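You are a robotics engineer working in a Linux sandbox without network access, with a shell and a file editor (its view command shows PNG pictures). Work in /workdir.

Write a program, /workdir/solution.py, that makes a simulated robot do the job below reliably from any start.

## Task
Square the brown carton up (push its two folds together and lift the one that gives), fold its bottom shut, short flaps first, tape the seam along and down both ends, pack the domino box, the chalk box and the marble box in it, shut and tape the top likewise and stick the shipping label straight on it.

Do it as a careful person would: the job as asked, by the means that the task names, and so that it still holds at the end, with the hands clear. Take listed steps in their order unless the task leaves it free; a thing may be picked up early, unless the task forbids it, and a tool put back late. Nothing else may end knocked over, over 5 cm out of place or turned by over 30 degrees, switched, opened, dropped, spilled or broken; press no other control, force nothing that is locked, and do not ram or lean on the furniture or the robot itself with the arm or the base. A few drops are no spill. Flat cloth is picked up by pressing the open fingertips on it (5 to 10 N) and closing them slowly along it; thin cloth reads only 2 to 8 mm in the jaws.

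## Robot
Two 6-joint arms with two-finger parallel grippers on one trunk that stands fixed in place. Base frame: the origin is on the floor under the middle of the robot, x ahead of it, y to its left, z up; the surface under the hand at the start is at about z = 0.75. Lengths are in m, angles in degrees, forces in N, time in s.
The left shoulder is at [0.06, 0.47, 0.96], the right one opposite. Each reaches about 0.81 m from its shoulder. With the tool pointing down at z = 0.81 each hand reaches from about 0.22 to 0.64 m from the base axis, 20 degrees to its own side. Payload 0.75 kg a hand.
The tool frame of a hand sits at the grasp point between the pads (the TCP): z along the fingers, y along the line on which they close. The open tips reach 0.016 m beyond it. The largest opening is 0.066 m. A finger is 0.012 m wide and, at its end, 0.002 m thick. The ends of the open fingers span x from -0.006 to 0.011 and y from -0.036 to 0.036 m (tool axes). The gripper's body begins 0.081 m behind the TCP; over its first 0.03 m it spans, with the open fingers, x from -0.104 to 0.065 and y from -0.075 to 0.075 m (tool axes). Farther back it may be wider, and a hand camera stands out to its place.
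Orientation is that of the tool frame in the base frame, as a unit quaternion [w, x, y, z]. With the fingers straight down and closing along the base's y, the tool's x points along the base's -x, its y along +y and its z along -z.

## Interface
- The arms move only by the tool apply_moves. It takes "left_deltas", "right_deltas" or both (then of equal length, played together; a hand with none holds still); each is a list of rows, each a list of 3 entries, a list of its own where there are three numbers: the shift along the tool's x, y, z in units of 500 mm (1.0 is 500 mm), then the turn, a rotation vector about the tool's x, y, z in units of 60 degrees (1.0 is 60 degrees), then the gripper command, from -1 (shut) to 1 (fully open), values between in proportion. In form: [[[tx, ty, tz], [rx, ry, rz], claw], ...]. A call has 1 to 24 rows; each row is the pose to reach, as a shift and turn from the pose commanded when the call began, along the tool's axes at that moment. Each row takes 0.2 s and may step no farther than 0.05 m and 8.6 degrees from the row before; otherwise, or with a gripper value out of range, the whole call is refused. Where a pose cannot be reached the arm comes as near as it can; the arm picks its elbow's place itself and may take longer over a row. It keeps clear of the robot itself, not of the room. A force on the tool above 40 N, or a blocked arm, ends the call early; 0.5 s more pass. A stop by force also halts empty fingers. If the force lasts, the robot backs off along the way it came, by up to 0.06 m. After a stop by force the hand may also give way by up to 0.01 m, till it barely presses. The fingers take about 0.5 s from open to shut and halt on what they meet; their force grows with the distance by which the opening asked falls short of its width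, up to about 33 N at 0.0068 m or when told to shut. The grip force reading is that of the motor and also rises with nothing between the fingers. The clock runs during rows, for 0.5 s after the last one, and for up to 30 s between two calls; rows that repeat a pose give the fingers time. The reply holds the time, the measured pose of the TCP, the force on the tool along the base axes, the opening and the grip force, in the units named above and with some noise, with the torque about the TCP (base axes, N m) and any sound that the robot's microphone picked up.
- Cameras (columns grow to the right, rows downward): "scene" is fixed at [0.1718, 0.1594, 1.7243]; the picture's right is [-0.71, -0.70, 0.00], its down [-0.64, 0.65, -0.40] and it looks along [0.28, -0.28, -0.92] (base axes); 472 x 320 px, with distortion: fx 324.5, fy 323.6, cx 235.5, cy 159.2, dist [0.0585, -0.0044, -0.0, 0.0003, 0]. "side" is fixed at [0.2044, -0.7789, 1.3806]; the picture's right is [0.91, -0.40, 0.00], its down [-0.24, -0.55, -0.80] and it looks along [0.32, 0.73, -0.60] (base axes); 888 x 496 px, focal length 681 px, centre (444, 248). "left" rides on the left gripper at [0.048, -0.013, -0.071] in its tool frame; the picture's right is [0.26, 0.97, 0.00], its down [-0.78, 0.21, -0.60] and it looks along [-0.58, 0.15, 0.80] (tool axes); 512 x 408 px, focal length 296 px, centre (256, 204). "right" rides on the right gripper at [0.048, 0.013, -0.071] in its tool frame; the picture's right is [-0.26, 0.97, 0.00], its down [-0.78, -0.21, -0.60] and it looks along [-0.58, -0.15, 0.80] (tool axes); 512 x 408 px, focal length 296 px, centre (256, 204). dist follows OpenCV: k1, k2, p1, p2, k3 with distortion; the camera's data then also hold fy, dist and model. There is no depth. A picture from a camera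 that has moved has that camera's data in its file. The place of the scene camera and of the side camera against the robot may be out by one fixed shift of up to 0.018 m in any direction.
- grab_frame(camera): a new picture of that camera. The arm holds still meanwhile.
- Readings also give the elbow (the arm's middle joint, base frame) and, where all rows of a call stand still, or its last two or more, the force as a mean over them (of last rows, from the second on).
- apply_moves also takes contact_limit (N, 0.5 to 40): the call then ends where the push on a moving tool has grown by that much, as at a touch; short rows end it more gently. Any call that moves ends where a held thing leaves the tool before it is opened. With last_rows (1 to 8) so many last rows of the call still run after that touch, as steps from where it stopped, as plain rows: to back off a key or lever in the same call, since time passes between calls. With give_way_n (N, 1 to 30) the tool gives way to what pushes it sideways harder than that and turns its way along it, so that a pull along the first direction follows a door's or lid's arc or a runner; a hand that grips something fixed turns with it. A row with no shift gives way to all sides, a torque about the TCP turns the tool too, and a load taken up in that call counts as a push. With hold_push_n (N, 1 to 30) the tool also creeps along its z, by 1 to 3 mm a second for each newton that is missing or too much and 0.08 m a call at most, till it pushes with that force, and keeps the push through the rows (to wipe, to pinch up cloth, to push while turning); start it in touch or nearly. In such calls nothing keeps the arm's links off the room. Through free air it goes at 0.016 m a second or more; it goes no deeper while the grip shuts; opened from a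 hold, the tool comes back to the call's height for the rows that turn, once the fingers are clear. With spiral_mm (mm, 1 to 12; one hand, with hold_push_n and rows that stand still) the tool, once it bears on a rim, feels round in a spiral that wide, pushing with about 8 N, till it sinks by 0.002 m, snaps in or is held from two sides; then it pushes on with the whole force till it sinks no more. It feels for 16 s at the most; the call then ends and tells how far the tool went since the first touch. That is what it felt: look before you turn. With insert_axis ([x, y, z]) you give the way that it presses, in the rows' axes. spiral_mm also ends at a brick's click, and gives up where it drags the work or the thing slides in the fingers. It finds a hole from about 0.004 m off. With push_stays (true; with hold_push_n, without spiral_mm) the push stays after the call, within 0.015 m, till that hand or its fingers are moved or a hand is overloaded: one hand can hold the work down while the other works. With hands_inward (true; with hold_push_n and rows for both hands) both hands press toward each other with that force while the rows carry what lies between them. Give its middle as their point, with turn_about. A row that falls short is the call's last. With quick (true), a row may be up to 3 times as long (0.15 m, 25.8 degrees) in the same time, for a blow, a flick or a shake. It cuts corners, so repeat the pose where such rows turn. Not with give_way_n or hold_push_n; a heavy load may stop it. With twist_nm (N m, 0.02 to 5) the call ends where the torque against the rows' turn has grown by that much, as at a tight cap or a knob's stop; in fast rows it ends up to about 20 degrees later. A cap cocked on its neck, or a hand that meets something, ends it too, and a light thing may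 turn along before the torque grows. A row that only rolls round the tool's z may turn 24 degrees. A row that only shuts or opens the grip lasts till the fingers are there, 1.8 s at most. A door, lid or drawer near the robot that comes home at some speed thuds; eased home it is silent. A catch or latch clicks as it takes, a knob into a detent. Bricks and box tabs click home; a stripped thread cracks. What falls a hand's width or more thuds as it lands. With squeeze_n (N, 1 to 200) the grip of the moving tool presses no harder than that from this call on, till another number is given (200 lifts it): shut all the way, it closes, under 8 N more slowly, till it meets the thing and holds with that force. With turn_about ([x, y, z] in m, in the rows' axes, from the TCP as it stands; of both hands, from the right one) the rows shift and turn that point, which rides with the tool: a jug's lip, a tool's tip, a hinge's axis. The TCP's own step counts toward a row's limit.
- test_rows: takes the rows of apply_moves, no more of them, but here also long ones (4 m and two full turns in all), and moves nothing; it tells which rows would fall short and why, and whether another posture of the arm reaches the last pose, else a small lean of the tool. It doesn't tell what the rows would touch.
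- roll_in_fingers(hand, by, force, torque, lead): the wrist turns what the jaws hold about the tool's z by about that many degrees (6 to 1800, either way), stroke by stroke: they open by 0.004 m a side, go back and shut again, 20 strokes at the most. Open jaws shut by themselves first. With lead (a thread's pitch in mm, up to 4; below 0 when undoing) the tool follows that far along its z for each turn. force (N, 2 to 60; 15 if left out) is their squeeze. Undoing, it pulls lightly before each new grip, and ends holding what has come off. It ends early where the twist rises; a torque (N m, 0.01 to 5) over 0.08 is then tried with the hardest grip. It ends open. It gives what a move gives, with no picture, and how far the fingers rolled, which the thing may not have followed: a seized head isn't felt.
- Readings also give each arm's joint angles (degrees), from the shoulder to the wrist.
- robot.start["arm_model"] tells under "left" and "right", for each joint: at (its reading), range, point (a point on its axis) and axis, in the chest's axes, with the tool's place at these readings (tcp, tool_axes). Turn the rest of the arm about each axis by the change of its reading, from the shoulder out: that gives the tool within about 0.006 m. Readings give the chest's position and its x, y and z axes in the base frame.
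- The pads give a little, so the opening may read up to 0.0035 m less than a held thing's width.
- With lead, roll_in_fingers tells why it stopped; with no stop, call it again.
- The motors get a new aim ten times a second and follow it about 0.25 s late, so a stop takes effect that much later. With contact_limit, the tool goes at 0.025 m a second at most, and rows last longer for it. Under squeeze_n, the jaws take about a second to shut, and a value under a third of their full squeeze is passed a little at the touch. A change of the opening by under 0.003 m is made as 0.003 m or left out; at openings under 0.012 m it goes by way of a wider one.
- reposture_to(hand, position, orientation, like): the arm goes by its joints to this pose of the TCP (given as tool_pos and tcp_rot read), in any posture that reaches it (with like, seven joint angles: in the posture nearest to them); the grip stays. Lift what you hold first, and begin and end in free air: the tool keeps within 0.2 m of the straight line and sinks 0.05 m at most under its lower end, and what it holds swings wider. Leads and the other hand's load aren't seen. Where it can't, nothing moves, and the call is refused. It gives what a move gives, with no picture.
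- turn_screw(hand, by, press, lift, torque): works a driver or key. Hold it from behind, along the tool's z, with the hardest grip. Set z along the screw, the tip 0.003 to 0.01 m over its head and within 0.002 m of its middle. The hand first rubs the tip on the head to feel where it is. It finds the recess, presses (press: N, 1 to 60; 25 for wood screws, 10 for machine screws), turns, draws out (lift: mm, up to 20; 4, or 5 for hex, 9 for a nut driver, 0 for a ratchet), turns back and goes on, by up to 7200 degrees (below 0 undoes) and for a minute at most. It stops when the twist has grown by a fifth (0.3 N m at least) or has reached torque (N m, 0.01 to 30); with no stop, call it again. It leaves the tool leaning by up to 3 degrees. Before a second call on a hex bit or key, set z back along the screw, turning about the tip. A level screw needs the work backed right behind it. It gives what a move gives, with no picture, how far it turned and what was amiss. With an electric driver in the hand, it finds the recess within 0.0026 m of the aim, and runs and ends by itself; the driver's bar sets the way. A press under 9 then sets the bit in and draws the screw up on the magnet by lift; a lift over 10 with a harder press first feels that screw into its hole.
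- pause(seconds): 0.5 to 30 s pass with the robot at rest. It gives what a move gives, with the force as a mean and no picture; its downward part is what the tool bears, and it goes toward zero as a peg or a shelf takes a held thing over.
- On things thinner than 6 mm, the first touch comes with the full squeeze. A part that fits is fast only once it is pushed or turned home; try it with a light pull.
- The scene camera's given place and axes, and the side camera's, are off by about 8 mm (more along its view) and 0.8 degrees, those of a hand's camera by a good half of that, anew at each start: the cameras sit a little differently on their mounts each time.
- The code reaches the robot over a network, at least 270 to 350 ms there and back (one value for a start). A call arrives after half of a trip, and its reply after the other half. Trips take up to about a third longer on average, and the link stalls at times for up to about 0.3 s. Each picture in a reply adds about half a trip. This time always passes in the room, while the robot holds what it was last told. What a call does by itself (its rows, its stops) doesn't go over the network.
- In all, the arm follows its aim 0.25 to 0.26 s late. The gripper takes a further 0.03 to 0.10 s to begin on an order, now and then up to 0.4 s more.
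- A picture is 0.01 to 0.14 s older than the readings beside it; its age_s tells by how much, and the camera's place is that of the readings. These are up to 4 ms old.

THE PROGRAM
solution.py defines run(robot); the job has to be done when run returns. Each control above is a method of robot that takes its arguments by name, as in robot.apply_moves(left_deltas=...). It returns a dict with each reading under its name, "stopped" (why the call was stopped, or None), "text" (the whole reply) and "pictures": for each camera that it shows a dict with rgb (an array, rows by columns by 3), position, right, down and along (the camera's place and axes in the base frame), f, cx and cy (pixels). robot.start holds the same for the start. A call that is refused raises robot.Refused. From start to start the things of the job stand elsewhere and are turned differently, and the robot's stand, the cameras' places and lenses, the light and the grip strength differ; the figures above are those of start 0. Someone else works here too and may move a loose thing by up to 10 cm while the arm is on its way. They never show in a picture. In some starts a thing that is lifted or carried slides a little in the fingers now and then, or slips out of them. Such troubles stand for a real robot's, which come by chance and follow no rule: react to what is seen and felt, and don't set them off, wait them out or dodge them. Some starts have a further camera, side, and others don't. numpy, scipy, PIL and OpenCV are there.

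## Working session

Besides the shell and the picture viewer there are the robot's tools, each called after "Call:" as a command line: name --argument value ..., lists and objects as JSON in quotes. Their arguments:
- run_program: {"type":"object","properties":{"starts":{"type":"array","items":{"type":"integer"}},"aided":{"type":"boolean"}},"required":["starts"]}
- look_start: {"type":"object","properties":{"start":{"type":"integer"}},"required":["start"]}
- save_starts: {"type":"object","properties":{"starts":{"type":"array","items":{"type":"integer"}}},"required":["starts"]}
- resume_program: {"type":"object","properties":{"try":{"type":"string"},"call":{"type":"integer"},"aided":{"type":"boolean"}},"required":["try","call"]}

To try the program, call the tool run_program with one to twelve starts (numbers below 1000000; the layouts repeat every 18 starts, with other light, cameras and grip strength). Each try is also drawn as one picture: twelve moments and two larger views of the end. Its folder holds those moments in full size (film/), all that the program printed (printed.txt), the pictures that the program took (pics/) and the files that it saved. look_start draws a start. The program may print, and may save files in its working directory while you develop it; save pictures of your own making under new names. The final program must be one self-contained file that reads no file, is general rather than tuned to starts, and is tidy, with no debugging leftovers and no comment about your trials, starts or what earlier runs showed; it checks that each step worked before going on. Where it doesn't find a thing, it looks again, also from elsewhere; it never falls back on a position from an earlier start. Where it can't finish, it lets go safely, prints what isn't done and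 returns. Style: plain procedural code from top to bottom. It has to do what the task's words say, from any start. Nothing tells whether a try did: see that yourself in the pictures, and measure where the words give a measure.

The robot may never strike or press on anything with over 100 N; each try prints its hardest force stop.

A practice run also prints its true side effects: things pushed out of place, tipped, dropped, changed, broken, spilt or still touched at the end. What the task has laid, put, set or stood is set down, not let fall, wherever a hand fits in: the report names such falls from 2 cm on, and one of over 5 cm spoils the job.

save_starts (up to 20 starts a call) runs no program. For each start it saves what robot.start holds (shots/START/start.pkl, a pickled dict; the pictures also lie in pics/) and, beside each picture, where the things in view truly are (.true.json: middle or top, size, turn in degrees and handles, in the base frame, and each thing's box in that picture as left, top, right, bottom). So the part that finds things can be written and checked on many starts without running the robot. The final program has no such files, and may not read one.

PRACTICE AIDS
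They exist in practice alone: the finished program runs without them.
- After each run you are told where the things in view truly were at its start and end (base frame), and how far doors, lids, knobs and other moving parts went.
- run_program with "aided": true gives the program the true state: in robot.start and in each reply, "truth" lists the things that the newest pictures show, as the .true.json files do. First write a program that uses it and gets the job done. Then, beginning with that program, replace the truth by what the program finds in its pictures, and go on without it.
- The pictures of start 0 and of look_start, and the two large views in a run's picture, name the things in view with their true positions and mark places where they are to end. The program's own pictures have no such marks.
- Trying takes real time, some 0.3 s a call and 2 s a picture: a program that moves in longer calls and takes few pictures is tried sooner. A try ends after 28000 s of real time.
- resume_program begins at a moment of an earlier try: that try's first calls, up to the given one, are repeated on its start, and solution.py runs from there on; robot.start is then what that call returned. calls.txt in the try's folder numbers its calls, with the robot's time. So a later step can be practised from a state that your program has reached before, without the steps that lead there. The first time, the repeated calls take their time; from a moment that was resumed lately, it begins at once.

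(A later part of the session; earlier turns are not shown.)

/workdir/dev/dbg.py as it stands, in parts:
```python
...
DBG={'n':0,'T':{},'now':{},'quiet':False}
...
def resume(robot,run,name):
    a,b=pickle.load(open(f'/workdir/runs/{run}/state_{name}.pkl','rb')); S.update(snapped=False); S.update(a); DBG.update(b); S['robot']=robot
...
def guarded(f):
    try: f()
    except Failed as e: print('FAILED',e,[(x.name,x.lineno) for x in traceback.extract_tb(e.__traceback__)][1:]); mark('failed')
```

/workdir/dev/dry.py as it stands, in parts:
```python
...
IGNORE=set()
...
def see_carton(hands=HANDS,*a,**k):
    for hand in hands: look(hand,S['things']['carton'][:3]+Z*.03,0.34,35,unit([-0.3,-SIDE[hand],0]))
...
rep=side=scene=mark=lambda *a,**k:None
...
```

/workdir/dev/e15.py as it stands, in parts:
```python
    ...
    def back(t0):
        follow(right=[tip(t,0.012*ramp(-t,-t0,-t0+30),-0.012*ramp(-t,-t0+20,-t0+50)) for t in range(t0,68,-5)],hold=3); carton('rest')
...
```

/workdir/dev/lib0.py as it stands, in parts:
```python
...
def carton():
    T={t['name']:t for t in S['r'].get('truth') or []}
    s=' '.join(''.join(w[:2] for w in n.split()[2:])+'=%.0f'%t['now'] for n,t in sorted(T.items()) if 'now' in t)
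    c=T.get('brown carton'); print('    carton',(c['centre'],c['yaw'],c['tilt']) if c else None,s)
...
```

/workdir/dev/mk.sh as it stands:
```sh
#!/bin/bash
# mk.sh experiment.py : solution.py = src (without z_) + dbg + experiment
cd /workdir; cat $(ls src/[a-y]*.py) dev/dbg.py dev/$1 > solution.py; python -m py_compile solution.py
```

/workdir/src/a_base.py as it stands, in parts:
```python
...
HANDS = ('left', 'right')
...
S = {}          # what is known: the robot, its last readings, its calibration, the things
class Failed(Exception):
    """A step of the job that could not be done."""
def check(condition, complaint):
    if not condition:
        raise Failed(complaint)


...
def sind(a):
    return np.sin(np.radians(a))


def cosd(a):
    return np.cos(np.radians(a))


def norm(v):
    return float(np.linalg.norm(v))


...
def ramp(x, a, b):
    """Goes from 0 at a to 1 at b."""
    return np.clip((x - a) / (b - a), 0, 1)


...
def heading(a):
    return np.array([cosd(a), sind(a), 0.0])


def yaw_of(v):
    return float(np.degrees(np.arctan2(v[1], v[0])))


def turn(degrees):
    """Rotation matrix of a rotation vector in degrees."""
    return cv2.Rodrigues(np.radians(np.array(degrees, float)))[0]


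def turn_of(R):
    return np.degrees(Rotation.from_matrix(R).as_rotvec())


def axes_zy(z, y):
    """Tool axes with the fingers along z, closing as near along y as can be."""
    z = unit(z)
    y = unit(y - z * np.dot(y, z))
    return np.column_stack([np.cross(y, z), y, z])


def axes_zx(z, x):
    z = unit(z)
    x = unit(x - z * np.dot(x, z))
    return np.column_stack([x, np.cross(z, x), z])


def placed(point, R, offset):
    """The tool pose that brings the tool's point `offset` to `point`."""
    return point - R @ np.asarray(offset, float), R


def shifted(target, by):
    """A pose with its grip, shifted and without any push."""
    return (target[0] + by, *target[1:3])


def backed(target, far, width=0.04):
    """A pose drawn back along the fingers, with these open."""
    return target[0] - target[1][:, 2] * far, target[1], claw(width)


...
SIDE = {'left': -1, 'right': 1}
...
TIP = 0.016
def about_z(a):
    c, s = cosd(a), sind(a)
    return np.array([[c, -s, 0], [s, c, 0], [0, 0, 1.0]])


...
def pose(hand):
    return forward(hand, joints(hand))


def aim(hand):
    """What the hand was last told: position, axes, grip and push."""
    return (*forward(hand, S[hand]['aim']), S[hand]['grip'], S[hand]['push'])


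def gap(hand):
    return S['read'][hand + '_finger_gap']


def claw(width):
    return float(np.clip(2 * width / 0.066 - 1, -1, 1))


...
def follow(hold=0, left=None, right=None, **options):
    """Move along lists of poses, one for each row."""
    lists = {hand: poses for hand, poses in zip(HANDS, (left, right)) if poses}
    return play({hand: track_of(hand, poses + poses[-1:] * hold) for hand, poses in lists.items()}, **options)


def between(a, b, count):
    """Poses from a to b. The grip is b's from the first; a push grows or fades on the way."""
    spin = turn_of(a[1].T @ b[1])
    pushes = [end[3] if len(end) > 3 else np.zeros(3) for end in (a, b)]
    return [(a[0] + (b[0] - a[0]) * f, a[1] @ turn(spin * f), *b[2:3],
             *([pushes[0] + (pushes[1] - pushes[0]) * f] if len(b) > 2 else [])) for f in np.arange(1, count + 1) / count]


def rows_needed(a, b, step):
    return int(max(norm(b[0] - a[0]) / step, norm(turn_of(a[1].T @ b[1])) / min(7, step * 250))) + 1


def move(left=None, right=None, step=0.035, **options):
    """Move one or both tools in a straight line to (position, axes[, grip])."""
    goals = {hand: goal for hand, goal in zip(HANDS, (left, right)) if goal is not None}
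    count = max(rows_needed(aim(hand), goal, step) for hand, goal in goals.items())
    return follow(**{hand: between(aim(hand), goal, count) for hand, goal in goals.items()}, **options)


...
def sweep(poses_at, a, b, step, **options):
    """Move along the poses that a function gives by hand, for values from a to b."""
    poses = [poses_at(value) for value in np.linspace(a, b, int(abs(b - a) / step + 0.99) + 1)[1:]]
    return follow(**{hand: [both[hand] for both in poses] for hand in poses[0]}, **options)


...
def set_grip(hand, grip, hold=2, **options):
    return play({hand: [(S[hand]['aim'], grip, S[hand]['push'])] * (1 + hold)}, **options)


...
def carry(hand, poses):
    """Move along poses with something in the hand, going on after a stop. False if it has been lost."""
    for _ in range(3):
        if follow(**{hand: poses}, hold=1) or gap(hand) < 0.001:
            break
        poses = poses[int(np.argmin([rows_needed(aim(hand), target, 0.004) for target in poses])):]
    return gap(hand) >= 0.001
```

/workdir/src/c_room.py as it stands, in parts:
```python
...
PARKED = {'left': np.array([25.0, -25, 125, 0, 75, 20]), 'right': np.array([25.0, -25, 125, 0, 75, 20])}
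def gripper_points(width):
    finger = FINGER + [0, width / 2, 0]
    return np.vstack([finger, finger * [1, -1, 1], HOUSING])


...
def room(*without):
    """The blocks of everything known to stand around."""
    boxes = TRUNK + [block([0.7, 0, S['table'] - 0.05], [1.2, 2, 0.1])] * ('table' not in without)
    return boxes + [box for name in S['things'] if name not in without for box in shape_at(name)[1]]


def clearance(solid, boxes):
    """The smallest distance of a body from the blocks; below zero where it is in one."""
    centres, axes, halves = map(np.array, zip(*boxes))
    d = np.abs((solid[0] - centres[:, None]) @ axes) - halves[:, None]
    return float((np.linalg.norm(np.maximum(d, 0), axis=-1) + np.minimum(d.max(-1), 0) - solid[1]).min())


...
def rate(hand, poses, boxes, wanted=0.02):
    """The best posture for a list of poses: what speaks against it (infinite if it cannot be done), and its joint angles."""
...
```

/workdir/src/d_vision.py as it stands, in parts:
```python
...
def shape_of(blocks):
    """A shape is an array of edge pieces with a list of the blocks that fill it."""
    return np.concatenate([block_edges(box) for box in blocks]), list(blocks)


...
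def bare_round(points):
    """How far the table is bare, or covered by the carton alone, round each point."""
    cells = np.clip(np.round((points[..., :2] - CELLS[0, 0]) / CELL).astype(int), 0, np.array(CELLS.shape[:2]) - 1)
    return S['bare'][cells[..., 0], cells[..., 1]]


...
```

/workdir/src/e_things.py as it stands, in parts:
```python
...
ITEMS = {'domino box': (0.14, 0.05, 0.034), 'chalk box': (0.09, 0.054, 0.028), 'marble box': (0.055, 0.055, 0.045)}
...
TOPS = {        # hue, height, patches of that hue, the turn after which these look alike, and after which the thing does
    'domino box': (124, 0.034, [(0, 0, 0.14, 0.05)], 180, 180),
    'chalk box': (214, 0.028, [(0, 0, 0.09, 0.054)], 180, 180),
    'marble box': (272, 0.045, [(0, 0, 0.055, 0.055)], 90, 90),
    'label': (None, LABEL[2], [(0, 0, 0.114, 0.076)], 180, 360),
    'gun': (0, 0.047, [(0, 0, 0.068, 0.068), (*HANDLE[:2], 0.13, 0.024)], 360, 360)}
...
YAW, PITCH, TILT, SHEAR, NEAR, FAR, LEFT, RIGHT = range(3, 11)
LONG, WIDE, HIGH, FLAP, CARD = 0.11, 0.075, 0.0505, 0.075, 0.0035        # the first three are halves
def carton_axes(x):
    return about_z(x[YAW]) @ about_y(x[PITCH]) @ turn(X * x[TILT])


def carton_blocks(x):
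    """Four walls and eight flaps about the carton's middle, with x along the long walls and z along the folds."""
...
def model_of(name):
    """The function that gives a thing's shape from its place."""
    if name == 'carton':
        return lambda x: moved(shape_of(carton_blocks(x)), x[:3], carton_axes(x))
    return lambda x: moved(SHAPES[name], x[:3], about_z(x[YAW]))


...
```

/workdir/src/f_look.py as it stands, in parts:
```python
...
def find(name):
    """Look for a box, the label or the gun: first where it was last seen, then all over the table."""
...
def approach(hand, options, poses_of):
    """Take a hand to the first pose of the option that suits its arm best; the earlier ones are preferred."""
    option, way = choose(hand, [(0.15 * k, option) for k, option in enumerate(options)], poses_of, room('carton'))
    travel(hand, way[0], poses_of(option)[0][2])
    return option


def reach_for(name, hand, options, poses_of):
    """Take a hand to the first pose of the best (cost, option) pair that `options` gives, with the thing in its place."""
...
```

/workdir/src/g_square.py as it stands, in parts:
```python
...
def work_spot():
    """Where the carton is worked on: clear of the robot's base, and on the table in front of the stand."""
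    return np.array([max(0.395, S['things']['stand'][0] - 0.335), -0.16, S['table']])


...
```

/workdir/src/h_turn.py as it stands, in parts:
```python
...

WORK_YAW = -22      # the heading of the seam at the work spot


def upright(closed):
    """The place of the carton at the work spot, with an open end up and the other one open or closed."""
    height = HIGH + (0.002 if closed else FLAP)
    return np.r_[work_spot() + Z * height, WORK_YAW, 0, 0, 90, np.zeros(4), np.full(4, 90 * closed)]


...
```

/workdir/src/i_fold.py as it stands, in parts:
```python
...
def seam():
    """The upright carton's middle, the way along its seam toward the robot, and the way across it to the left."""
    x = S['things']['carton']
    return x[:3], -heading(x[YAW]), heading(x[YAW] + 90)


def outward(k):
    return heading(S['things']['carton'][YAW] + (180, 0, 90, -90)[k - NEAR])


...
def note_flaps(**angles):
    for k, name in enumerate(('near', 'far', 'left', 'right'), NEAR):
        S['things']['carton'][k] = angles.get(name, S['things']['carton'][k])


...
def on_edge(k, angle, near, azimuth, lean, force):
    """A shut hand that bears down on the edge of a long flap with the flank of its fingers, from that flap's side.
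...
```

```bash
cd /workdir && cat runs/058_start1/printed.txt | cut -c1-200 | tail -50; echo; cat runs/059_start1/printed.txt | cut -c1-260 | tail -20
```

```text
    carton  mid [ 413 -164  803] u [-0.96  0.27 -0.  ] v [-0. -0.  1.] th 88.7 babo=90 bat=0 fbo=90 ft=1 lbo=90 lt=1 rbo=90 rt=-0
215 40 l [438 -59 925] err [-3.  -2.6  6.9] [-0.4 -0.3 -0.4] F [4.8, -9.5, 3.3] gap 0.0 
215 40 r [ 377 -266  921] err [-0.6  2.   2.4] [ 0.2 -0.6  0.6] F [2.9, 4.3, 5.0] gap 0.0 
    carton  mid [ 412 -163  802] u [-0.96  0.27  0.  ] v [-0. -0.  1.] th 88.7 babo=90 bat=-33 fbo=90 ft=-34 lbo=90 lt=1 rt=-0
217 85 l [447 -29 864] err [-1.3  0.5 -3.9] [0.5 0.4 0.1] F [2.1, -1.6, 6.8] gap 0.0 
217 85 r [ 373 -294  871] err [2.7 0.7 2.7] [ 0.2 -0.5 -0.1] F [0.8, 2.3, 8.6] gap 0.0 
    carton  mid [ 413 -164  802] u [-0.96  0.27 -0.  ] v [-0. -0.  1.] th 88.7 babo=90 bat=-87 fbo=90 ft=-95 lt=1 rt=-0
    carton  mid [ 413 -164  802] u [-0.96  0.27  0.  ] v [-0. -0.  1.] th 88.7 babo=90 bat=-45 fbo=90 ft=-50 lbo=90 lt=1 rt=-0
MARK flared call 220
225 grip l [274 247 789] err [ 0.6 -0.1 -0.6] [-0.  -0.1 -0.1] F [0.8, 0.0, 6.2] gap 0.0494 
([0.258, 0.044, 0.767], 1.0)
235 grip r [264  43 786] err [-0.9 -0.8 -2.5] [-0.2  0.2 -0.2] F [-3.9, -6.7, 3.2] gap 0.0496 
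239 in r [ 397 -160  861] err [-0.4 -1.  -2. ] [-0.2  0.4  0.4] F [1.3, 1.0, 0.1] gap 0.0494 
    carton  mid [ 413 -164  802] u [-0.96  0.27 -0.  ] v [-0. -0.  1.] th 88.7 babo=90 bat=-45 fbo=90 ft=-50 lbo=90 lt=1 rbo=90 rt=-0
241 down r [ 385 -156  792] err [-1.1  0.4 -1.4] [-0.1  0.1  0.2] F [0.7, 0.7, 2.3] gap 0.0494 
    carton  mid [ 413 -163  802] u [-0.96  0.27  0.  ] v [0. 0. 1.] th 88.7 babo=90 bat=-45 fbo=90 ft=-50 lbo=90 lt=1 rt=-0
domino box [35.  5. 24.] -15.0 3
251 grip l [361 213 782] err [ 0.3 -0.5 -1.5] [-0.  -0.1 -0. ] F [5.3, -5.2, -0.3] gap 0.0538 
([0.258, 0.043, 0.764], 0.0)
261 grip r [259  43 780] err [-1.3  0.5 -1.6] [-0.2 -0.   0.1] F [0.6, 2.4, -0.8] gap 0.0538 
265 in r [ 398 -159  856] err [ 1.3  0.6 -1. ] [ 0.  -0.1  0.2] F [0.7, 1.6, 2.1] gap 0.0538 
    carton  mid [ 413 -163  803] u [-0.96  0.27  0.  ] v [0. 0. 1.] th 88.7 babo=90 bat=-45 fbo=90 ft=-50 lbo=90 lt=1 rbo=90 rt=-0
267 down r [ 382 -153  820] err [-0.4  2.3 -0.6] [ 0.3 -0.1  0.2] F [0.4, 0.0, 3.2] gap 0.0538 
    carton  mid [ 413 -163  803] u [-0.96  0.27  0.  ] v [0. 0. 1.] th 88.7 babo=90 bat=-45 fbo=90 ft=-50 lbo=90 lt=1 rbo=90 rt=-0
chalk box [32.  7. 55.] -16.0 3
277 grip l [376 322 802] err [ 1.1 -0.5  0.7] [-0.1 -0.2 -0. ] F [-1.8, 1.1, 4.1] gap 0.0543 
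([0.303, 0.033, 0.772], 1.0)
287 grip r [300  36 810] err [ 1.8  2.8 11.8] [ 0.7 -0.8  0.6] F [-2.1, -3.2, 17.3] gap 0.042 
291 in r [ 457 -175  874] err [1.4 1.  1. ] [ 0.2  0.3 -0.3] F [1.5, 1.1, 3.1] gap 0.0008 
    carton  mid [ 413 -163  803] u [-0.96  0.27  0.  ] v [0. 0. 1.] th 88.7 babo=90 bat=-45 fbo=90 ft=-50 lbo=90 lt=1 rbo=90 rt=-0
293 down r [ 477 -181  803] err [ 1.   0.8 -0.5] [ 0.  -0.  -0.2] F [0.2, 1.4, 2.6] gap 0.0008 
    carton  mid [ 413 -163  802] u [-0.96  0.27 -0.  ] v [0. 0. 1.] th 88.7 babo=90 bat=-45 fbo=90 ft=-50 lt=1 rbo=90 rt=-0
marble box [160. 175.  22.] 1.0 0
MARK packed call 300

at [430. 230. 834.] [-3.3, 3.0, 3.2] 0.0367 [{'name': 'shipping label', 'centre': [0.487, 0.228, 0.831], 'size': [0.076, 0.114, 0.0], 'yaw': -95.0, 'tilt': 0}]
shut [431. 230. 837.] [-6.6, 2.9, 11.2] 0.002 [{'name': 'shipping label', 'centre': [0.488, 0.228, 0.834], 'size': [0.076, 0.114, 0.0], 'yaw': -95.0, 'tilt': 0}]
MARK pinched call 315
0 [421. 231. 854.] [3.6, -3.7, -5.8] 0.0 [{'name': 'shipping label', 'centre': [0.477, 0.229, 0.843], 'size': [0.076, 0.114, 0.0], 'yaw': -95.0, 'tilt': 12}]
1 [411. 232. 868.] [3.2, -3.6, -5.6] 0.0 [{'name': 'shipping label', 'centre': [0.465, 0.231, 0.85], 'size': [0.076, 0.114, 0.0], 'yaw': -94.0, 'tilt': 21}]
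2 [401. 233. 882.] [2.7, -3.8, -5.1] 0.0 [{'name': 'shipping label', 'centre': [0.451, 0.232, 0.857], 'size': [0.076, 0.114, 0.0], 'yaw': -95.0, 'tilt': 30}]
free [356. 236. 917.] [3.9, -4.7, -4.4] 0.0 [{'name': 'shipping label', 'centre': [0.404, 0.235, 0.888], 'size': [0.076, 0.114, 0.0], 'yaw': -95.0, 'tilt': 36}]
MARK peeled call 327
```

View /workdir/runs/058_start1/film.png

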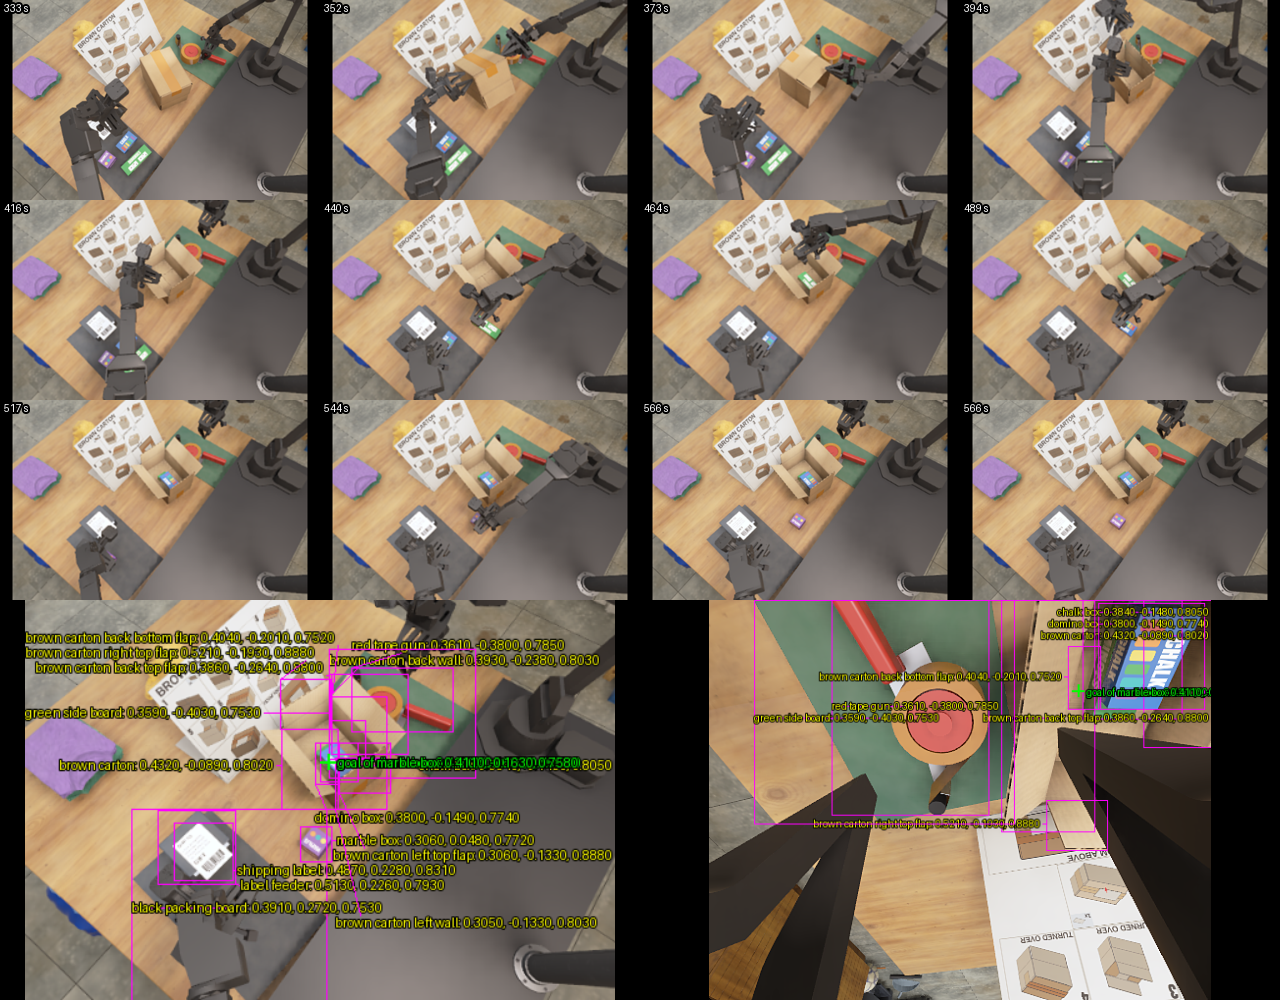

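```bash
cd /workdir && python - <<'E'
import re
p='src/h_turn.py'; s=open(p).read()
a=s.index('def upright(closed):'); 
s=s[:a]+'''PIVOT = np.array([0.055, 0, -0.035])        # where the hands squeeze the carton to tumble it, in its axes


def upright(closed):
    """The place of the carton at the work spot, with an open end up and the other one open or closed."""
    height = HIGH + (0.002 if closed else FLAP)
    return np.r_[work_spot() + Z * height, WORK_YAW, 0, 0, 90, np.zeros(4), np.full(4, 90 * closed)]


def carton_points(x):
    """Points on the carton's edges, in its own axes."""
    return shape_of(carton_blocks(x))[0][:, 0]


def carrying(x, goal, axes, lift):
    """The carton's middle and axes on a low way to the goal, where it has the given axes."""
    points, spin = carton_points(x), turn_of(axes @ carton_axes(x).T)
    parts = np.linspace(0, 1, int(max(norm(spin) / 6.5, norm(goal[:2] - x[:2]) / (0.008 + lift / 3))) + 2)[1:]
    way = []
    for part, up in [(0, 0.3), (0, 0.65), *((f, 1) for f in (0, *parts)), (1, 0.65), (1, 0.35), (1, 0.15), (1, -0.03)]:
        R = turn(spin * part) @ carton_axes(x)
        way.append((np.r_[x[:2] + part * (goal[:2] - x[:2]), S['table'] + up * lift - (points @ R[2]).min()], R))
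    return way


def carry_carton(goal, lift):
    """Pinch a flap of the carton's working end and stand the carton at the goal. False if it was lost on the way."""
    def pinch(k, side, sense):
        centre, R, _ = carton_blocks(S['things']['carton'])[4 + k - NEAR]
        return centre + R[:, 2] * (FLAP / 2 - 0.018), axes_zy(R[:, 1] * sind(side) - R[:, 2] * cosd(side), R[:, 0] * sense)

    def poses_of(option, every=4):
        x, (p, R) = S['things']['carton'], pinch(*option[1:4])
        at, axes = x[:3] + carton_axes(x) @ p, carton_axes(x) @ R
        axes = axes_zy(axes[:, 2] - Z * option[4], axes[:, 1])
        way = carrying(x, goal, about_z(goal[YAW] + option[0]), lift)
        held = [(c + K @ p, K @ R, -1.0) for c, K in way[::-every][::-1]]
        return [backed((at, axes), 0.06), (at, axes, claw(0.04)), *held, backed(held[-1], 0.05)]

    def options():
        x, found = S['things']['carton'], []
        points, blocks = carton_points(x), carton_blocks(x)
        for half in (0, 180):
            way = carrying(x, goal, about_z(goal[YAW] + half), lift)
            crowded = 6 * ramp(min(clearance((c + points @ K.T, 0), room('carton', 'table')) for c, K in way), 0.03, -0.01) ** 2
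            for k, side, sense, dip in product(range(NEAR if lift else LEFT, RIGHT + 1), (0, 25, -25), (1, -1), (0, 0.14)):
                p, R = pinch(k, side, sense)
                free = clearance((p + gripper_points(0.04) @ R.T, 0), blocks[:4 + k - NEAR] + blocks[5 + k - NEAR:])
                if free > 0.008 and (carton_axes(x) @ p)[2] > 0.04 and x[k] < 50:
                    found.append((crowded + len(way) / 20 + dip, (half, k, side, sense, dip)))
        return found

    poses = poses_of(reach_for('carton', 'right', options, poses_of), 1)
    move(right=poses[0])
    move(right=poses[1], step=0.015, hold=1)
    set_grip('right', -1, hold=4, squeeze_n=200)
    held = 0.001 < gap('right') < 0.008 and carry('right', poses[2:-1])
    set_grip('right', claw(0.03))
    move(right=backed(aim('right'), 0.05))
    return held


def stands_at(goal):
    x = S['things']['carton']
    return abs(x[PITCH]) + abs(x[TILT]) < 1 and norm(x[:2] - goal[:2]) < 0.015 and abs(x[YAW] - goal[YAW]) < 7


def stand_carton(goal, lift=0.035):
    """Stand the carton at the goal with its working end up. Without a lift it slides there."""
    for _ in range(4):
        if stands_at(goal):
            return
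        before = S['things']['carton']
        held = carry_carton(goal, lift)
        S['things']['carton'] = np.r_[goal[:SHEAR], before[SHEAR:]]
        see_carton(flaps=(NEAR, FAR, LEFT, RIGHT), shear=True, guesses=[] if held else [before])
    check(stands_at(goal), 'the carton does not stand where it is to be worked on')


def stand_on_flaps():
    """Stand the squared carton at the work spot with the end up that faced the robot: its bottom."""
    x = S['things']['carton']
    S['things']['carton'] = np.r_[x[:3], x[YAW] - 180, 0, 90, 180 - x[SHEAR], np.zeros(8)]
    stand_carton(upright(False))


def tumbling(x, part, lift):
    """The place of the carton that stood upside down at x, while it tumbles on to its far end."""
    place = np.r_[x[:3], x[YAW] * (1 - part), 90 * part - 180, x[TILT:]]
    pivot = (1 - part) * (x[:3] + carton_axes(x) @ PIVOT) + part * (work_spot() + [0.075, 0.03, 0])
    place[:2] = (pivot - carton_axes(place) @ PIVOT)[:2]
    place[2] = S['table'] + lift - (carton_points(x) @ carton_axes(place)[2]).min()
    return place


def squeezing(x, out=0.0, force=9.0):
    """Both hands on the long walls of the carton at x: the open left one turns with it, the shut right one is its pivot."""
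    w, pivot = heading(x[YAW] + 90), x[:3] + carton_axes(x) @ PIVOT
    axes = dict(left=carton_axes(x) @ axes_zx(-Y, Z), right=axes_zx(w * cosd(8) - Z * sind(8), -Z))
    return {hand: (*placed(pivot - SIDE[hand] * w * (WIDE + CARD + out), axes[hand], (0.002, 0, TIP + 0.001)),
                   -SIDE[hand], SIDE[hand] * w * force) for hand in HANDS}


def tumble():
    """Squeeze the carton between the hands and lay it on its far end."""
    def beside(part, up):
        return {hand: shifted(target, Z * up) for hand, target in squeezing(tumbling(x, part, 0), 0.03).items()}

    x = S['things']['carton']
    for hand in HANDS:
        approach(hand, [hand], lambda hand: [beside(0, 0.05)[hand]] + [squeezing(tumbling(x, f, 0.02))[hand] for f in (0, 0.3, 0.6, 1)])
    move(**squeezing(x, 0.02, 0))
    move(**squeezing(x, 0, 0), step=0.006)
    move(**squeezing(x), step=0.0006, hold=1)
    follow(**{hand: between(aim(hand), squeezing(tumbling(x, 0, 0.02))[hand], 4) for hand in HANDS})
    sweep(lambda part: squeezing(tumbling(x, part, 0.02)), 0, 1, 0.055)
    S['things']['carton'] = tumbling(x, 1, 0)
    move(**squeezing(tumbling(x, 1, -0.002)), step=0.005, hold=1)
    move(**squeezing(tumbling(x, 1, -0.002), 0.003, 0), step=0.001)
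    move(**beside(1, 0))
    move(**beside(1, 0.06))


def turn_over(goal):
    """Turn the carton with its shut bottom over and stand it at the goal."""
    x = S['things']['carton']
    S['things']['carton'] = np.r_[x[:3], x[YAW], -180, 0, 180 - x[SHEAR], np.zeros(4), np.full(4, 90)]
    for _ in range(3):
        before = S['things']['carton']
        tumble()
        see_carton(guesses=[before])
        if S['things']['carton'][PITCH] > -135:
            return stand_carton(goal)
    raise Failed('the carton does not turn over')
'''
s=s.replace("WORK_YAW = -22      # the heading of the seam at the work spot\n\n\nPIVOT","WORK_YAW = -22      # the heading of the seam at the work spot\nPIVOT")
open(p,'w').write(s)
E
cat > src/k_pack.py <<'E'


# ---------------------------------------------------------------- packing

STOWED = {          # how far toward the carton's near end each box goes, on to which height, and how the hand may lean
    'domino box': (0.033, 0.007, (0, 8)), 'chalk box': (0.038, 0.041, (0, 8)), 'marble box': (-0.0735, 0.007, (22, 27, 32))}


def pack_spot():
    """The carton's place for packing: far to the right, which leaves table that both hands reach."""
    x = upright(True)
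    side = x[:3] + np.outer((-0.06, 0, 0.06), X) - Y * (WIDE + 0.01)
    x[1] -= max([far for far in np.arange(0, 0.101, 0.01) if bare_round(side - Y * far).min() > 0.012] or [0])
    x[YAW] = 0
    return x


def flare_flaps():
    """Bend both long flaps outward at once, so that a hand gets down between them."""
    def flaring(hand, angle, option):
        k = LEFT if hand == 'left' else RIGHT
        return on_edge(k, angle, 0.045, *option, (outward(k) * 2 - Z * 4) * ramp(angle, 5, -22))

    chosen = {hand: approach(hand, list(product((20, 35, 5), (48, 56))), lambda option: [
        shifted(flaring(hand, 8, option), Z * 0.045), flaring(hand, 0, option), flaring(hand, -62, option)]) for hand in HANDS}

    def poses_at(angle, up=0.0):
        return {hand: shifted(flaring(hand, angle, chosen[hand]), Z * up) if up else flaring(hand, angle, chosen[hand]) for hand in HANDS}

    move(**poses_at(8, 0.005), step=0.012)
    sweep(poses_at, 5, -62, 4, hold=1)
    sweep(lambda angle: poses_at(angle, 0.002), -62, -25, 6)
    move(**poses_at(-25, 0.05))


def grasps(name, leans):
    """Ways to hold a box by its sides: the tool's pose in the box's axes, and the turn of the box that they stand for."""
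    return [(*placed(Z * (ITEMS[name][2] - 0.014), axes_zx(X * sind(lean) - Z * cosd(lean), X * sense), (0.002, 0, TIP)), more)
            for lean, sense, more in product(leans, (-1, 1), range(0, 360, TOPS[name][4]))]


def holding(place, grasp, grip=-1.0):
    """A hand's pose on a box at this place."""
    return place[:3] + about_z(place[YAW]) @ grasp[0], about_z(place[YAW]) @ grasp[1], grip


def raised(place, by):
    return place + [0, 0, by, 0]


def box_poses(name, option):
    """A hand's poses from over a box down to it, and with it through the places of a way."""
    grasp, way = option
    x = S['things'][name] + [0, 0, 0, grasp[2]]
    over = np.r_[x[:2], way[0][2], x[YAW]]
    return ([holding(raised(x, 0.07), grasp, 1.0), holding(x, grasp, 1.0)]
            + [holding(place, grasp, claw(ITEMS[name][1])) for place in (over, (over + way[0]) / 2 - [0, 0, 0, 0], *way)])
E
echo
```

```text
(no output)
```

```bash
cd /workdir && python - <<'E'
p='src/k_pack.py'; s=open(p).read()
s=s[:s.index('def grasps(')]+'''def grasps(name, leans):
    """Ways to hold a box by its sides: the tool's pose in the box's axes, which may be turned to look alike."""
    return [(*placed(Z * (ITEMS[name][2] - 0.014), axes_zx(X * sind(lean) - Z * cosd(lean), X * sense), (0.002, 0, TIP)), more)
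            for lean, sense, more in product(leans, (-1, 1), range(0, 360, TOPS[name][4]))]


def holding(place, grasp, grip=-1.0, up=0.0):
    """A hand's pose on a box at this place."""
    return place[:3] + about_z(place[YAW]) @ grasp[0] + Z * up, about_z(place[YAW]) @ grasp[1], grip


def box_poses(name, x, grasp, way):
    """A hand's poses from over a box at x down to it, and with it through the places of a way."""
    x, grip = x + [0, 0, 0, grasp[2]], claw(ITEMS[name][1])
    lifted, over = holding(x, grasp, grip, way[0][2] - x[2]), holding(way[0], grasp, grip)
    return [holding(x, grasp, 1.0, 0.07), holding(x, grasp, 1.0), lifted, *between(lifted, over, 3)] + [
        holding(place, grasp, grip) for place in way[1:]]


def stowing(name):
    """The places of a box on its way down into the carton."""
    (near, floor, _), (middle, t, _) = STOWED[name], seam()
    return [np.r_[(middle + t * near * part)[:2], middle[2] - HIGH - 0.002 + up, yaw_of(-t)]
            for part, up in ((0.6, 0.195), (0.6, 0.08), (1, 0.07), (1, floor - 0.001))]


def stowing_cost(name, x):
    """What speaks against the right hand packing a box that lies at x."""
    boxes = room(name)
    return min(rate('right', box_poses(name, x, grasp, stowing(name))[:4], boxes)[0] for grasp in grasps(name, STOWED[name][2][:1]))


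def pick_box(hand, name, leans, ways):
    """Grip a box and take it to the beginning of the best of some (cost, way) pairs. Gives grasp and way if it is held."""
    def poses_of(option):
        return box_poses(name, S['things'][name], *option)

    options = [(cost, (grasp, way)) for cost, way in ways for grasp in grasps(name, leans)]
    option = reach_for(name, hand, lambda: options, poses_of)
    above, at, lifted, *_ = poses_of(option)
    move(**{hand: shifted(at, Z * 0.03)})
    move(**{hand: at}, step=0.01, hold=1)
    if pose(hand)[0][2] < at[0][2] + 0.006:
        set_grip(hand, -1, hold=6, squeeze_n=12)
    if not -0.005 < gap(hand) - ITEMS[name][1] < 0.004:
        set_grip(hand, 1.0)
        move(**{hand: above})
        return None
    over = holding(option[1][0], option[0])
    poses = between(aim(hand), (*lifted[:2], -1.0), rows_needed(at, lifted, 0.02))
    if carry(hand, poses + between(poses[-1], over, rows_needed(lifted, over, 0.025))):
        S['things'][name] = option[1][0]
        return option
    find(name)
    return None


def set_box(hand, name, grasp, way):
    """Lower a held box along a way, let go of it and come back."""
    move(**{hand: holding(way[0], grasp)}, step=0.02)
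    for place in way[1:]:
        move(**{hand: holding(place, grasp)}, step=0.008 + 0.1 * (place[2] - way[-1][2]), hold=1)
    set_grip(hand, claw(ITEMS[name][1] + 0.011), hold=3)
    S['things'][name] = way[-1]
    for place in way[-2::-1]:
        move(**{hand: holding(place, grasp, claw(ITEMS[name][1] + 0.011))}, step=0.02)


def hand_over(name):
    """Set a box down with the left hand on bare table where the right one can take it."""
    boxes, ways = room(name, 'table'), []
    for x, y, yaw in product(np.arange(0.24, 0.43, 0.03), np.arange(-0.1, 0.09, 0.02), range(-90, 90, 30)):
        place = np.array([x, y, S['table'] - 0.001, yaw])
        points = model_of(name)(place)[0][:, 0]
        if bare_round(points).min() > 0.01 and clearance((points, 0), boxes) > 0.025:
            ways.append((stowing_cost(name, place), [place + [0, 0, 0.075, 0], place]))
    option = pick_box('left', name, (0, 14), sorted(ways, key=lambda pair: pair[0])[:40])
    if option:
        set_box('left', name, *option)


def stow(name):
    """Set a box into the carton with the right hand, and see where it has come to lie."""
    option = pick_box('right', name, STOWED[name][2], [(0, stowing(name))])
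    if option:
        still_there('carton', ['right'])
        set_box('right', name, option[0], stowing(name))
        still_there(name, ['right'])


def in_carton(name):
    middle, t, w = seam()
    off = S['things'][name][:3] - middle
    return abs(off @ t) < LONG and abs(off @ w) < WIDE and off[2] < 0


def pack():
    flare_flaps()
    see_carton(flaps=(LEFT, RIGHT))
    for name in ITEMS:
        for _ in range(6):
            if in_carton(name):
                break
            if stowing_cost(name, S['things'][name]) < 3:
                stow(name)
            else:
                hand_over(name)
        check(in_carton(name), f'the {name} is not in the carton')
    for name in ITEMS:
        del S['things'][name]
'''
open(p,'w').write(s)
E
cat > dev/e51.py <<'E'
def stages():
    if 'DRY' in globals():
        S['things']['carton']=upright(False); note_flaps(near=90,far=90,left=90,right=90)
        for h in HANDS: S[h]['aim']=PARKED[h]
    turn_over(pack_spot()); rep('over')
    pack(); rep('packed')
    stand_carton(upright(True),0); rep('slid')
def run(robot):
    resume(robot,'070_start2','back'); DBG['quiet']=True
    guarded(lambda:(see_carton(),stages()))
E
cat > dev/mocks.py <<'E'
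DRY=True
def still_there(name,hands): return True
_gap=gap
def gap(h):
    st=str(traceback.extract_stack())
    if S[h]['grip']>-1 or sys._getframe(1).f_code.co_name in('body','situated'): return _gap(h)
    if 'pick_box' in st or 'set_box' in st:
        f=sys._getframe()
        while f.f_code.co_name not in('pick_box','set_box'): f=f.f_back
        return ITEMS[f.f_locals['name']][1]
    return 0.02 if 'gun' not in S['things'] else 0.003
if 'flare_flaps' in globals():
    _flare=flare_flaps
    def flare_flaps(): _flare(); note_flaps(left=-25,right=-25)
    _set_box=set_box
    def set_box(h,name,grasp,way): say('      ',h,name,np.round(way[-1],3),'lean %.0f'%np.degrees(np.arccos(-grasp[1][2,2])),'camera %.0f'%grasp[1][0,0]); _set_box(h,name,grasp,way)
    _pick=pick_box
    def pick_box(h,name,*a): IGNORE.add(name); return _pick(h,name,*a)
E
time python dev/dry.py e51.py $(cat dev/all.txt) 2>&1 | cut -c1-200
```

```text
009_start0
       left domino box [ 0.3  -0.04  0.75  0.  ] lean 0 camera 1
       right domino box [ 0.362 -0.26   0.757  0.   ] lean 0 camera -1
    pack:142>hand_over:112>pick_box:18>pick_box:77 l:label=11 [[46, 42, 80, 0, 58, -45]]
       left chalk box [ 0.27 -0.04  0.75 30.  ] lean 0 camera -1
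       right chalk box [ 0.357 -0.26   0.791  0.   ] lean 0 camera -1
       left marble box [  0.39  -0.04   0.75 -60.  ] lean 14 camera -1
       right marble box [ 0.468 -0.26   0.757  0.   ] lean 22 camera 1
    ok, robot time 291 cpu 15
009_start1
       left domino box [ 0.3    0.02   0.748 30.   ] lean 0 camera -1
       right domino box [ 0.362 -0.19   0.755  0.   ] lean 0 camera -1
    pack:142>hand_over:112>pick_box:18>pick_box:77 l:label=12 [[41, 27, 108, 0, 44, -50]]
       left chalk box [ 0.27   0.     0.748 60.   ] lean 0 camera -1
       right chalk box [ 0.357 -0.19   0.789  0.   ] lean 0 camera -1
       left marble box [ 0.33   0.04   0.748 30.   ] lean 0 camera -1
       right marble box [ 0.468 -0.19   0.755  0.   ] lean 22 camera 1
    ok, robot time 282 cpu 14
060_start2
       left domino box [ 0.3   -0.04   0.753  0.   ] lean 0 camera 1
       right domino box [ 0.362 -0.26   0.76   0.   ] lean 0 camera -1
    pack:142>hand_over:112>pick_box:18>pick_box:77 l:label=11 [[47, 44, 75, 0, 61, -41]]
       left chalk box [ 0.27  -0.04   0.753 30.   ] lean 0 camera -1
       right chalk box [ 0.357 -0.26   0.794  0.   ] lean 0 camera -1
       left marble box [  0.39   -0.04    0.753 -60.   ] lean 14 camera -1
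       right marble box [ 0.468 -0.26   0.76   0.   ] lean 22 camera 1
    ok, robot time 291 cpu 14
060_start3
       left domino box [ 0.33  -0.02   0.751 30.   ] lean 0 camera 1
       right domino box [ 0.362 -0.25   0.758  0.   ] lean 0 camera -1
    pack:142>hand_over:112>pick_box:18>pick_box:77 l:label=10 [[36, 48, 67, 0, 65, -44]]
       left chalk box [ 0.3   -0.02   0.751 30.   ] lean 0 camera -1
       right chalk box [ 0.357 -0.25   0.792  0.   ] lean 0 camera -1
       left marble box [  0.36   -0.02    0.751 -60.   ] lean 14 camera -1
       right marble box [ 0.468 -0.25   0.758  0.   ] lean 22 camera 1
    ok, robot time 286 cpu 13
060_start4
       left domino box [ 0.3   -0.04   0.753  0.   ] lean 0 camera 1
       right domino box [ 0.362 -0.26   0.76   0.   ] lean 0 camera -1
    pack:142>hand_over:112>pick_box:18>pick_box:77 l:label=11 [[39, 55, 54, 0, 71, -40]]
       left chalk box [ 0.27  -0.04   0.753 30.   ] lean 0 camera -1
       right chalk box [ 0.357 -0.26   0.794  0.   ] lean 0 camera -1
       left marble box [  0.39   -0.04    0.753 -60.   ] lean 14 camera -1
       right marble box [ 0.468 -0.26   0.76   0.   ] lean 22 camera 1
    ok, robot time 292 cpu 18
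060_start5
    FAILED [('pack', 133), ('flare_flaps', 14), ('flare_flaps', 24), ('approach', 128), ('choose', 106)] the left arm has no room or no reach
060_start6
       left domino box [ 0.3   -0.04   0.751 30.   ] lean 0 camera -1
       right domino box [ 0.362 -0.24   0.758  0.   ] lean 0 camera -1
    pack:142>hand_over:112>pick_box:18>pick_box:77 l:label=12 [[12, 32, 99, 0, 49, 123]]
    pack:142>hand_over:112>pick_box:18>pick_box:86>carry:370 l:label=10 [[67, 47, 56, 0, 77, 97]]
       left chalk box [ 0.27  -0.04   0.751 30.   ] lean 0 camera -1
       right chalk box [ 0.357 -0.24   0.792  0.   ] lean 0 camera -1
       left marble box [  0.36   -0.02    0.751 -60.   ] lean 14 camera -1
       right marble box [ 0.468 -0.24   0.758  0.   ] lean 22 camera 1
    ok, robot time 287 cpu 24
009_start7
       left domino box [ 0.3   -0.04   0.751  0.   ] lean 0 camera 1
       right domino box [ 0.362 -0.26   0.758  0.   ] lean 0 camera -1
    pack:142>hand_over:112>pick_box:18>pick_box:77 l:label=11 [[42, 43, 76, 0, 60, -44]]
       left chalk box [ 0.27  -0.04   0.751 30.   ] lean 0 camera -1
       right chalk box [ 0.357 -0.26   0.792  0.   ] lean 0 camera -1
       left marble box [  0.39   -0.04    0.751 -60.   ] lean 14 camera -1
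       right marble box [ 0.468 -0.26   0.758  0.   ] lean 22 camera 1
    ok, robot time 291 cpu 21
060_start8
       left domino box [ 0.3  -0.02  0.75  0.  ] lean 0 camera -1
       right domino box [ 0.362 -0.23   0.757  0.   ] lean 0 camera -1
    pack:142>hand_over:112>pick_box:18>pick_box:77 l:label=11 [[32, 37, 89, 0, 54, -53]]
       left chalk box [ 0.27 -0.04  0.75 60.  ] lean 0 camera -1
       right chalk box [ 0.357 -0.23   0.791  0.   ] lean 0 camera -1
       left marble box [  0.36   0.     0.75 -60.  ] lean 14 camera -1
       right marble box [ 0.468 -0.23   0.757  0.   ] lean 22 camera 1
    ok, robot time 289 cpu 21
real	2m25.113s
user	2m24.616s
sys	0m0.080s
```

```bash
cd /workdir && sed -i 's/on_edge(k, angle, 0.045, \*option/on_edge(k, angle, 0.055, *option/; s/product((20, 35, 5), (48, 56))/product((20, 35, 5), (48, 56, 64))/' src/k_pack.py && python dev/dry.py e51.py 060_start5:survey 2>&1 | cut -c1-200; bash dev/mk.sh e51.py
```

```text
060_start5
       left domino box [  0.3    -0.04    0.751 -30.   ] lean 0 camera 1
       right domino box [ 0.383 -0.26   0.758  0.   ] lean 0 camera -1
    pack:142>hand_over:112>pick_box:18>pick_box:77 l:label=9 [[39, 58, 49, 10, 63, 136]]
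       left chalk box [  0.27   -0.06    0.751 -90.   ] lean 14 camera 1
       right chalk box [ 0.378 -0.26   0.792  0.   ] lean 0 camera -1
       left marble box [  0.3    -0.04    0.751 -60.   ] lean 14 camera -1
       right marble box [ 0.49  -0.26   0.758  0.   ] lean 22 camera 1
    ok, robot time 290 cpu 13
```

Call:
resume_program --try "070_start2" --call 176 --aided true

```text
start 2: the program ran to its end; ended at 709 s after 133 calls; force stops 1, the hardest at 40 N; side effects: parcel chalk was dropped, not set down; chalk box was let fall 16 cm into its place; picture: runs/071_start2/film.png
truly, at the start (base frame, m): brown carton middle [0.44, -0.13, 0.752], turned -105.0 degrees; domino box middle [0.317, 0.127, 0.773], turned -94.0 degrees; brown carton inside top [0.397, -0.118, 0.828], turned -105.0 degrees; chalk box middle [0.407, 0.101, 0.77], turned -87.0 degrees; marble box middle [0.414, 0.21, 0.778], turned -83.0 degrees; shipping label middle [0.532, 0.123, 0.831], turned -91.0 degrees; brown carton front bottom flap middle [0.354, -0.106, 0.752], turned to 0.0 degrees (shut 90.0, open 0.0); brown carton left bottom flap middle [0.367, -0.073, 0.758], turned to 0.0 degrees (shut 90.0, open 0.0); brown carton back bottom flap middle [0.314, -0.251, 0.761], turned to 0.0 degrees (shut 90.0, open 0.0); brown carton left wall middle [0.449, -0.096, 0.758], turned to 2.0 degrees (shut 90.0, open 0.0); black packing board middle [0.433, 0.16, 0.753], turned -91.0 degrees; brown carton back wall middle [0.4, -0.274, 0.761], turned to 178.0 degrees (shut 90.0, open 0.0); brown carton left top flap middle [0.531, -0.118, 0.758], turned to 0.0 degrees (shut 90.0, open 0.0); brown carton front top flap middle [0.525, -0.153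, 0.752], turned to 0.0 degrees (shut 90.0, open 0.0); label feeder middle [0.558, 0.123, 0.793], turned -91.0 degrees; brown carton back top flap middle [0.486, -0.298, 0.761], turned to 0.0 degrees (shut 90.0, open 0.0)
truly, at the end (base frame, m): brown carton middle [0.392, -0.344, 0.802], turned -179.0 degrees; domino box middle [0.349, -0.269, 0.774], turned 5.0 degrees; chalk box middle [0.379, -0.283, 0.804], turned 15.0 degrees; marble box middle [0.414, 0.21, 0.778], turned -83.0 degrees; shipping label middle [0.532, 0.123, 0.831], turned -91.0 degrees; brown carton back top flap middle [0.382, -0.173, 0.887], turned to -27.3 degrees (shut 90.0, open 0.0); brown carton right top flap middle [0.276, -0.27, 0.887], turned to 1.2 degrees (shut 90.0, open 0.0); brown carton back wall middle [0.382, -0.191, 0.802], turned to 92.6 degrees (shut 90.0, open 0.0); brown carton right wall middle [0.275, -0.27, 0.802], turned to 87.4 degrees (shut 90.0, open 0.0); brown carton front top flap middle [0.393, -0.364, 0.885], turned to -31.9 degrees (shut 90.0, open 0.0); brown carton right bottom flap middle [0.313, -0.267, 0.756], turned to 89.8 degrees (shut 90.0, open 0.0); brown carton back bottom flap middle [0.383, -0.229, 0.752], turned to 90.1 degrees (shut 90.0, open 0.0); brown carton left top flap middle [0.498, -0.265, 0.887], turned to 1.3 degrees (shut 90.0, open 0.0); brown carton front bottom flap middle [0.391, -0.306, 0.752], turned to 90.1 degrees (shut 90.0, open 0.0); brown carton left bottom flap middle [0.461, -0.267, 0.756], turned to 89.8 degrees (shut 90.0, open 0.0); brown carton left wall middle [0.499, -0.265, 0.802], turned to 87.4 degrees (shut 90.0, open 0.0)
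truly, parts that move: brown carton front bottom flap turns from 90 (shut) to 0 (open) degrees: 0 at the start, -1.2 to 90.3 on the way, 90.1 at the end; brown carton left bottom flap turns from 90 (shut) to 0 (open) degrees: 0 at the start, 0 to 105 on the way, 89.8 at the end; brown carton back bottom flap turns from 90 (shut) to 0 (open) degrees: 0 at the start, -1.5 to 90.3 on the way, 90.1 at the end; brown carton left wall turns from 90 (shut) to 0 (open) degrees: 2 at the start, 2 to 87.5 on the way, 87.4 at the end; brown carton back wall turns from 90 (shut) to 0 (open) degrees: 178 at the start, 92.5 to 178 on the way, 92.6 at the end; brown carton left top flap turns from 90 (shut) to 0 (open) degrees: 0 at the start, 0 to 2 on the way, 1.3 at the end; brown carton front top flap turns from 90 (shut) to 0 (open) degrees: 0 at the start, -66.3 to 5.3 on the way, -31.9 at the end; brown carton back top flap turns from 90 (shut) to 0 (open) degrees: 0 at the start, -57.8 to 2.8 on the way, -27.3 at the end
over 219 [ 398. -266.  806.] [  1.   0.   0.  87.  -1. -33.   0.  -1.] C[ 389 -266  802] y1.3 up[ 0 90  0] th87 babo=90 fbo=90 lbo=90
FAILED the left arm finds no free way [('<lambda>', 1914), ('stages', 1910), ('pack', 1832), ('hand_over', 1802), ('pick_box', 1764), ('reach_for', 1150), ('travel', 698)]
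```

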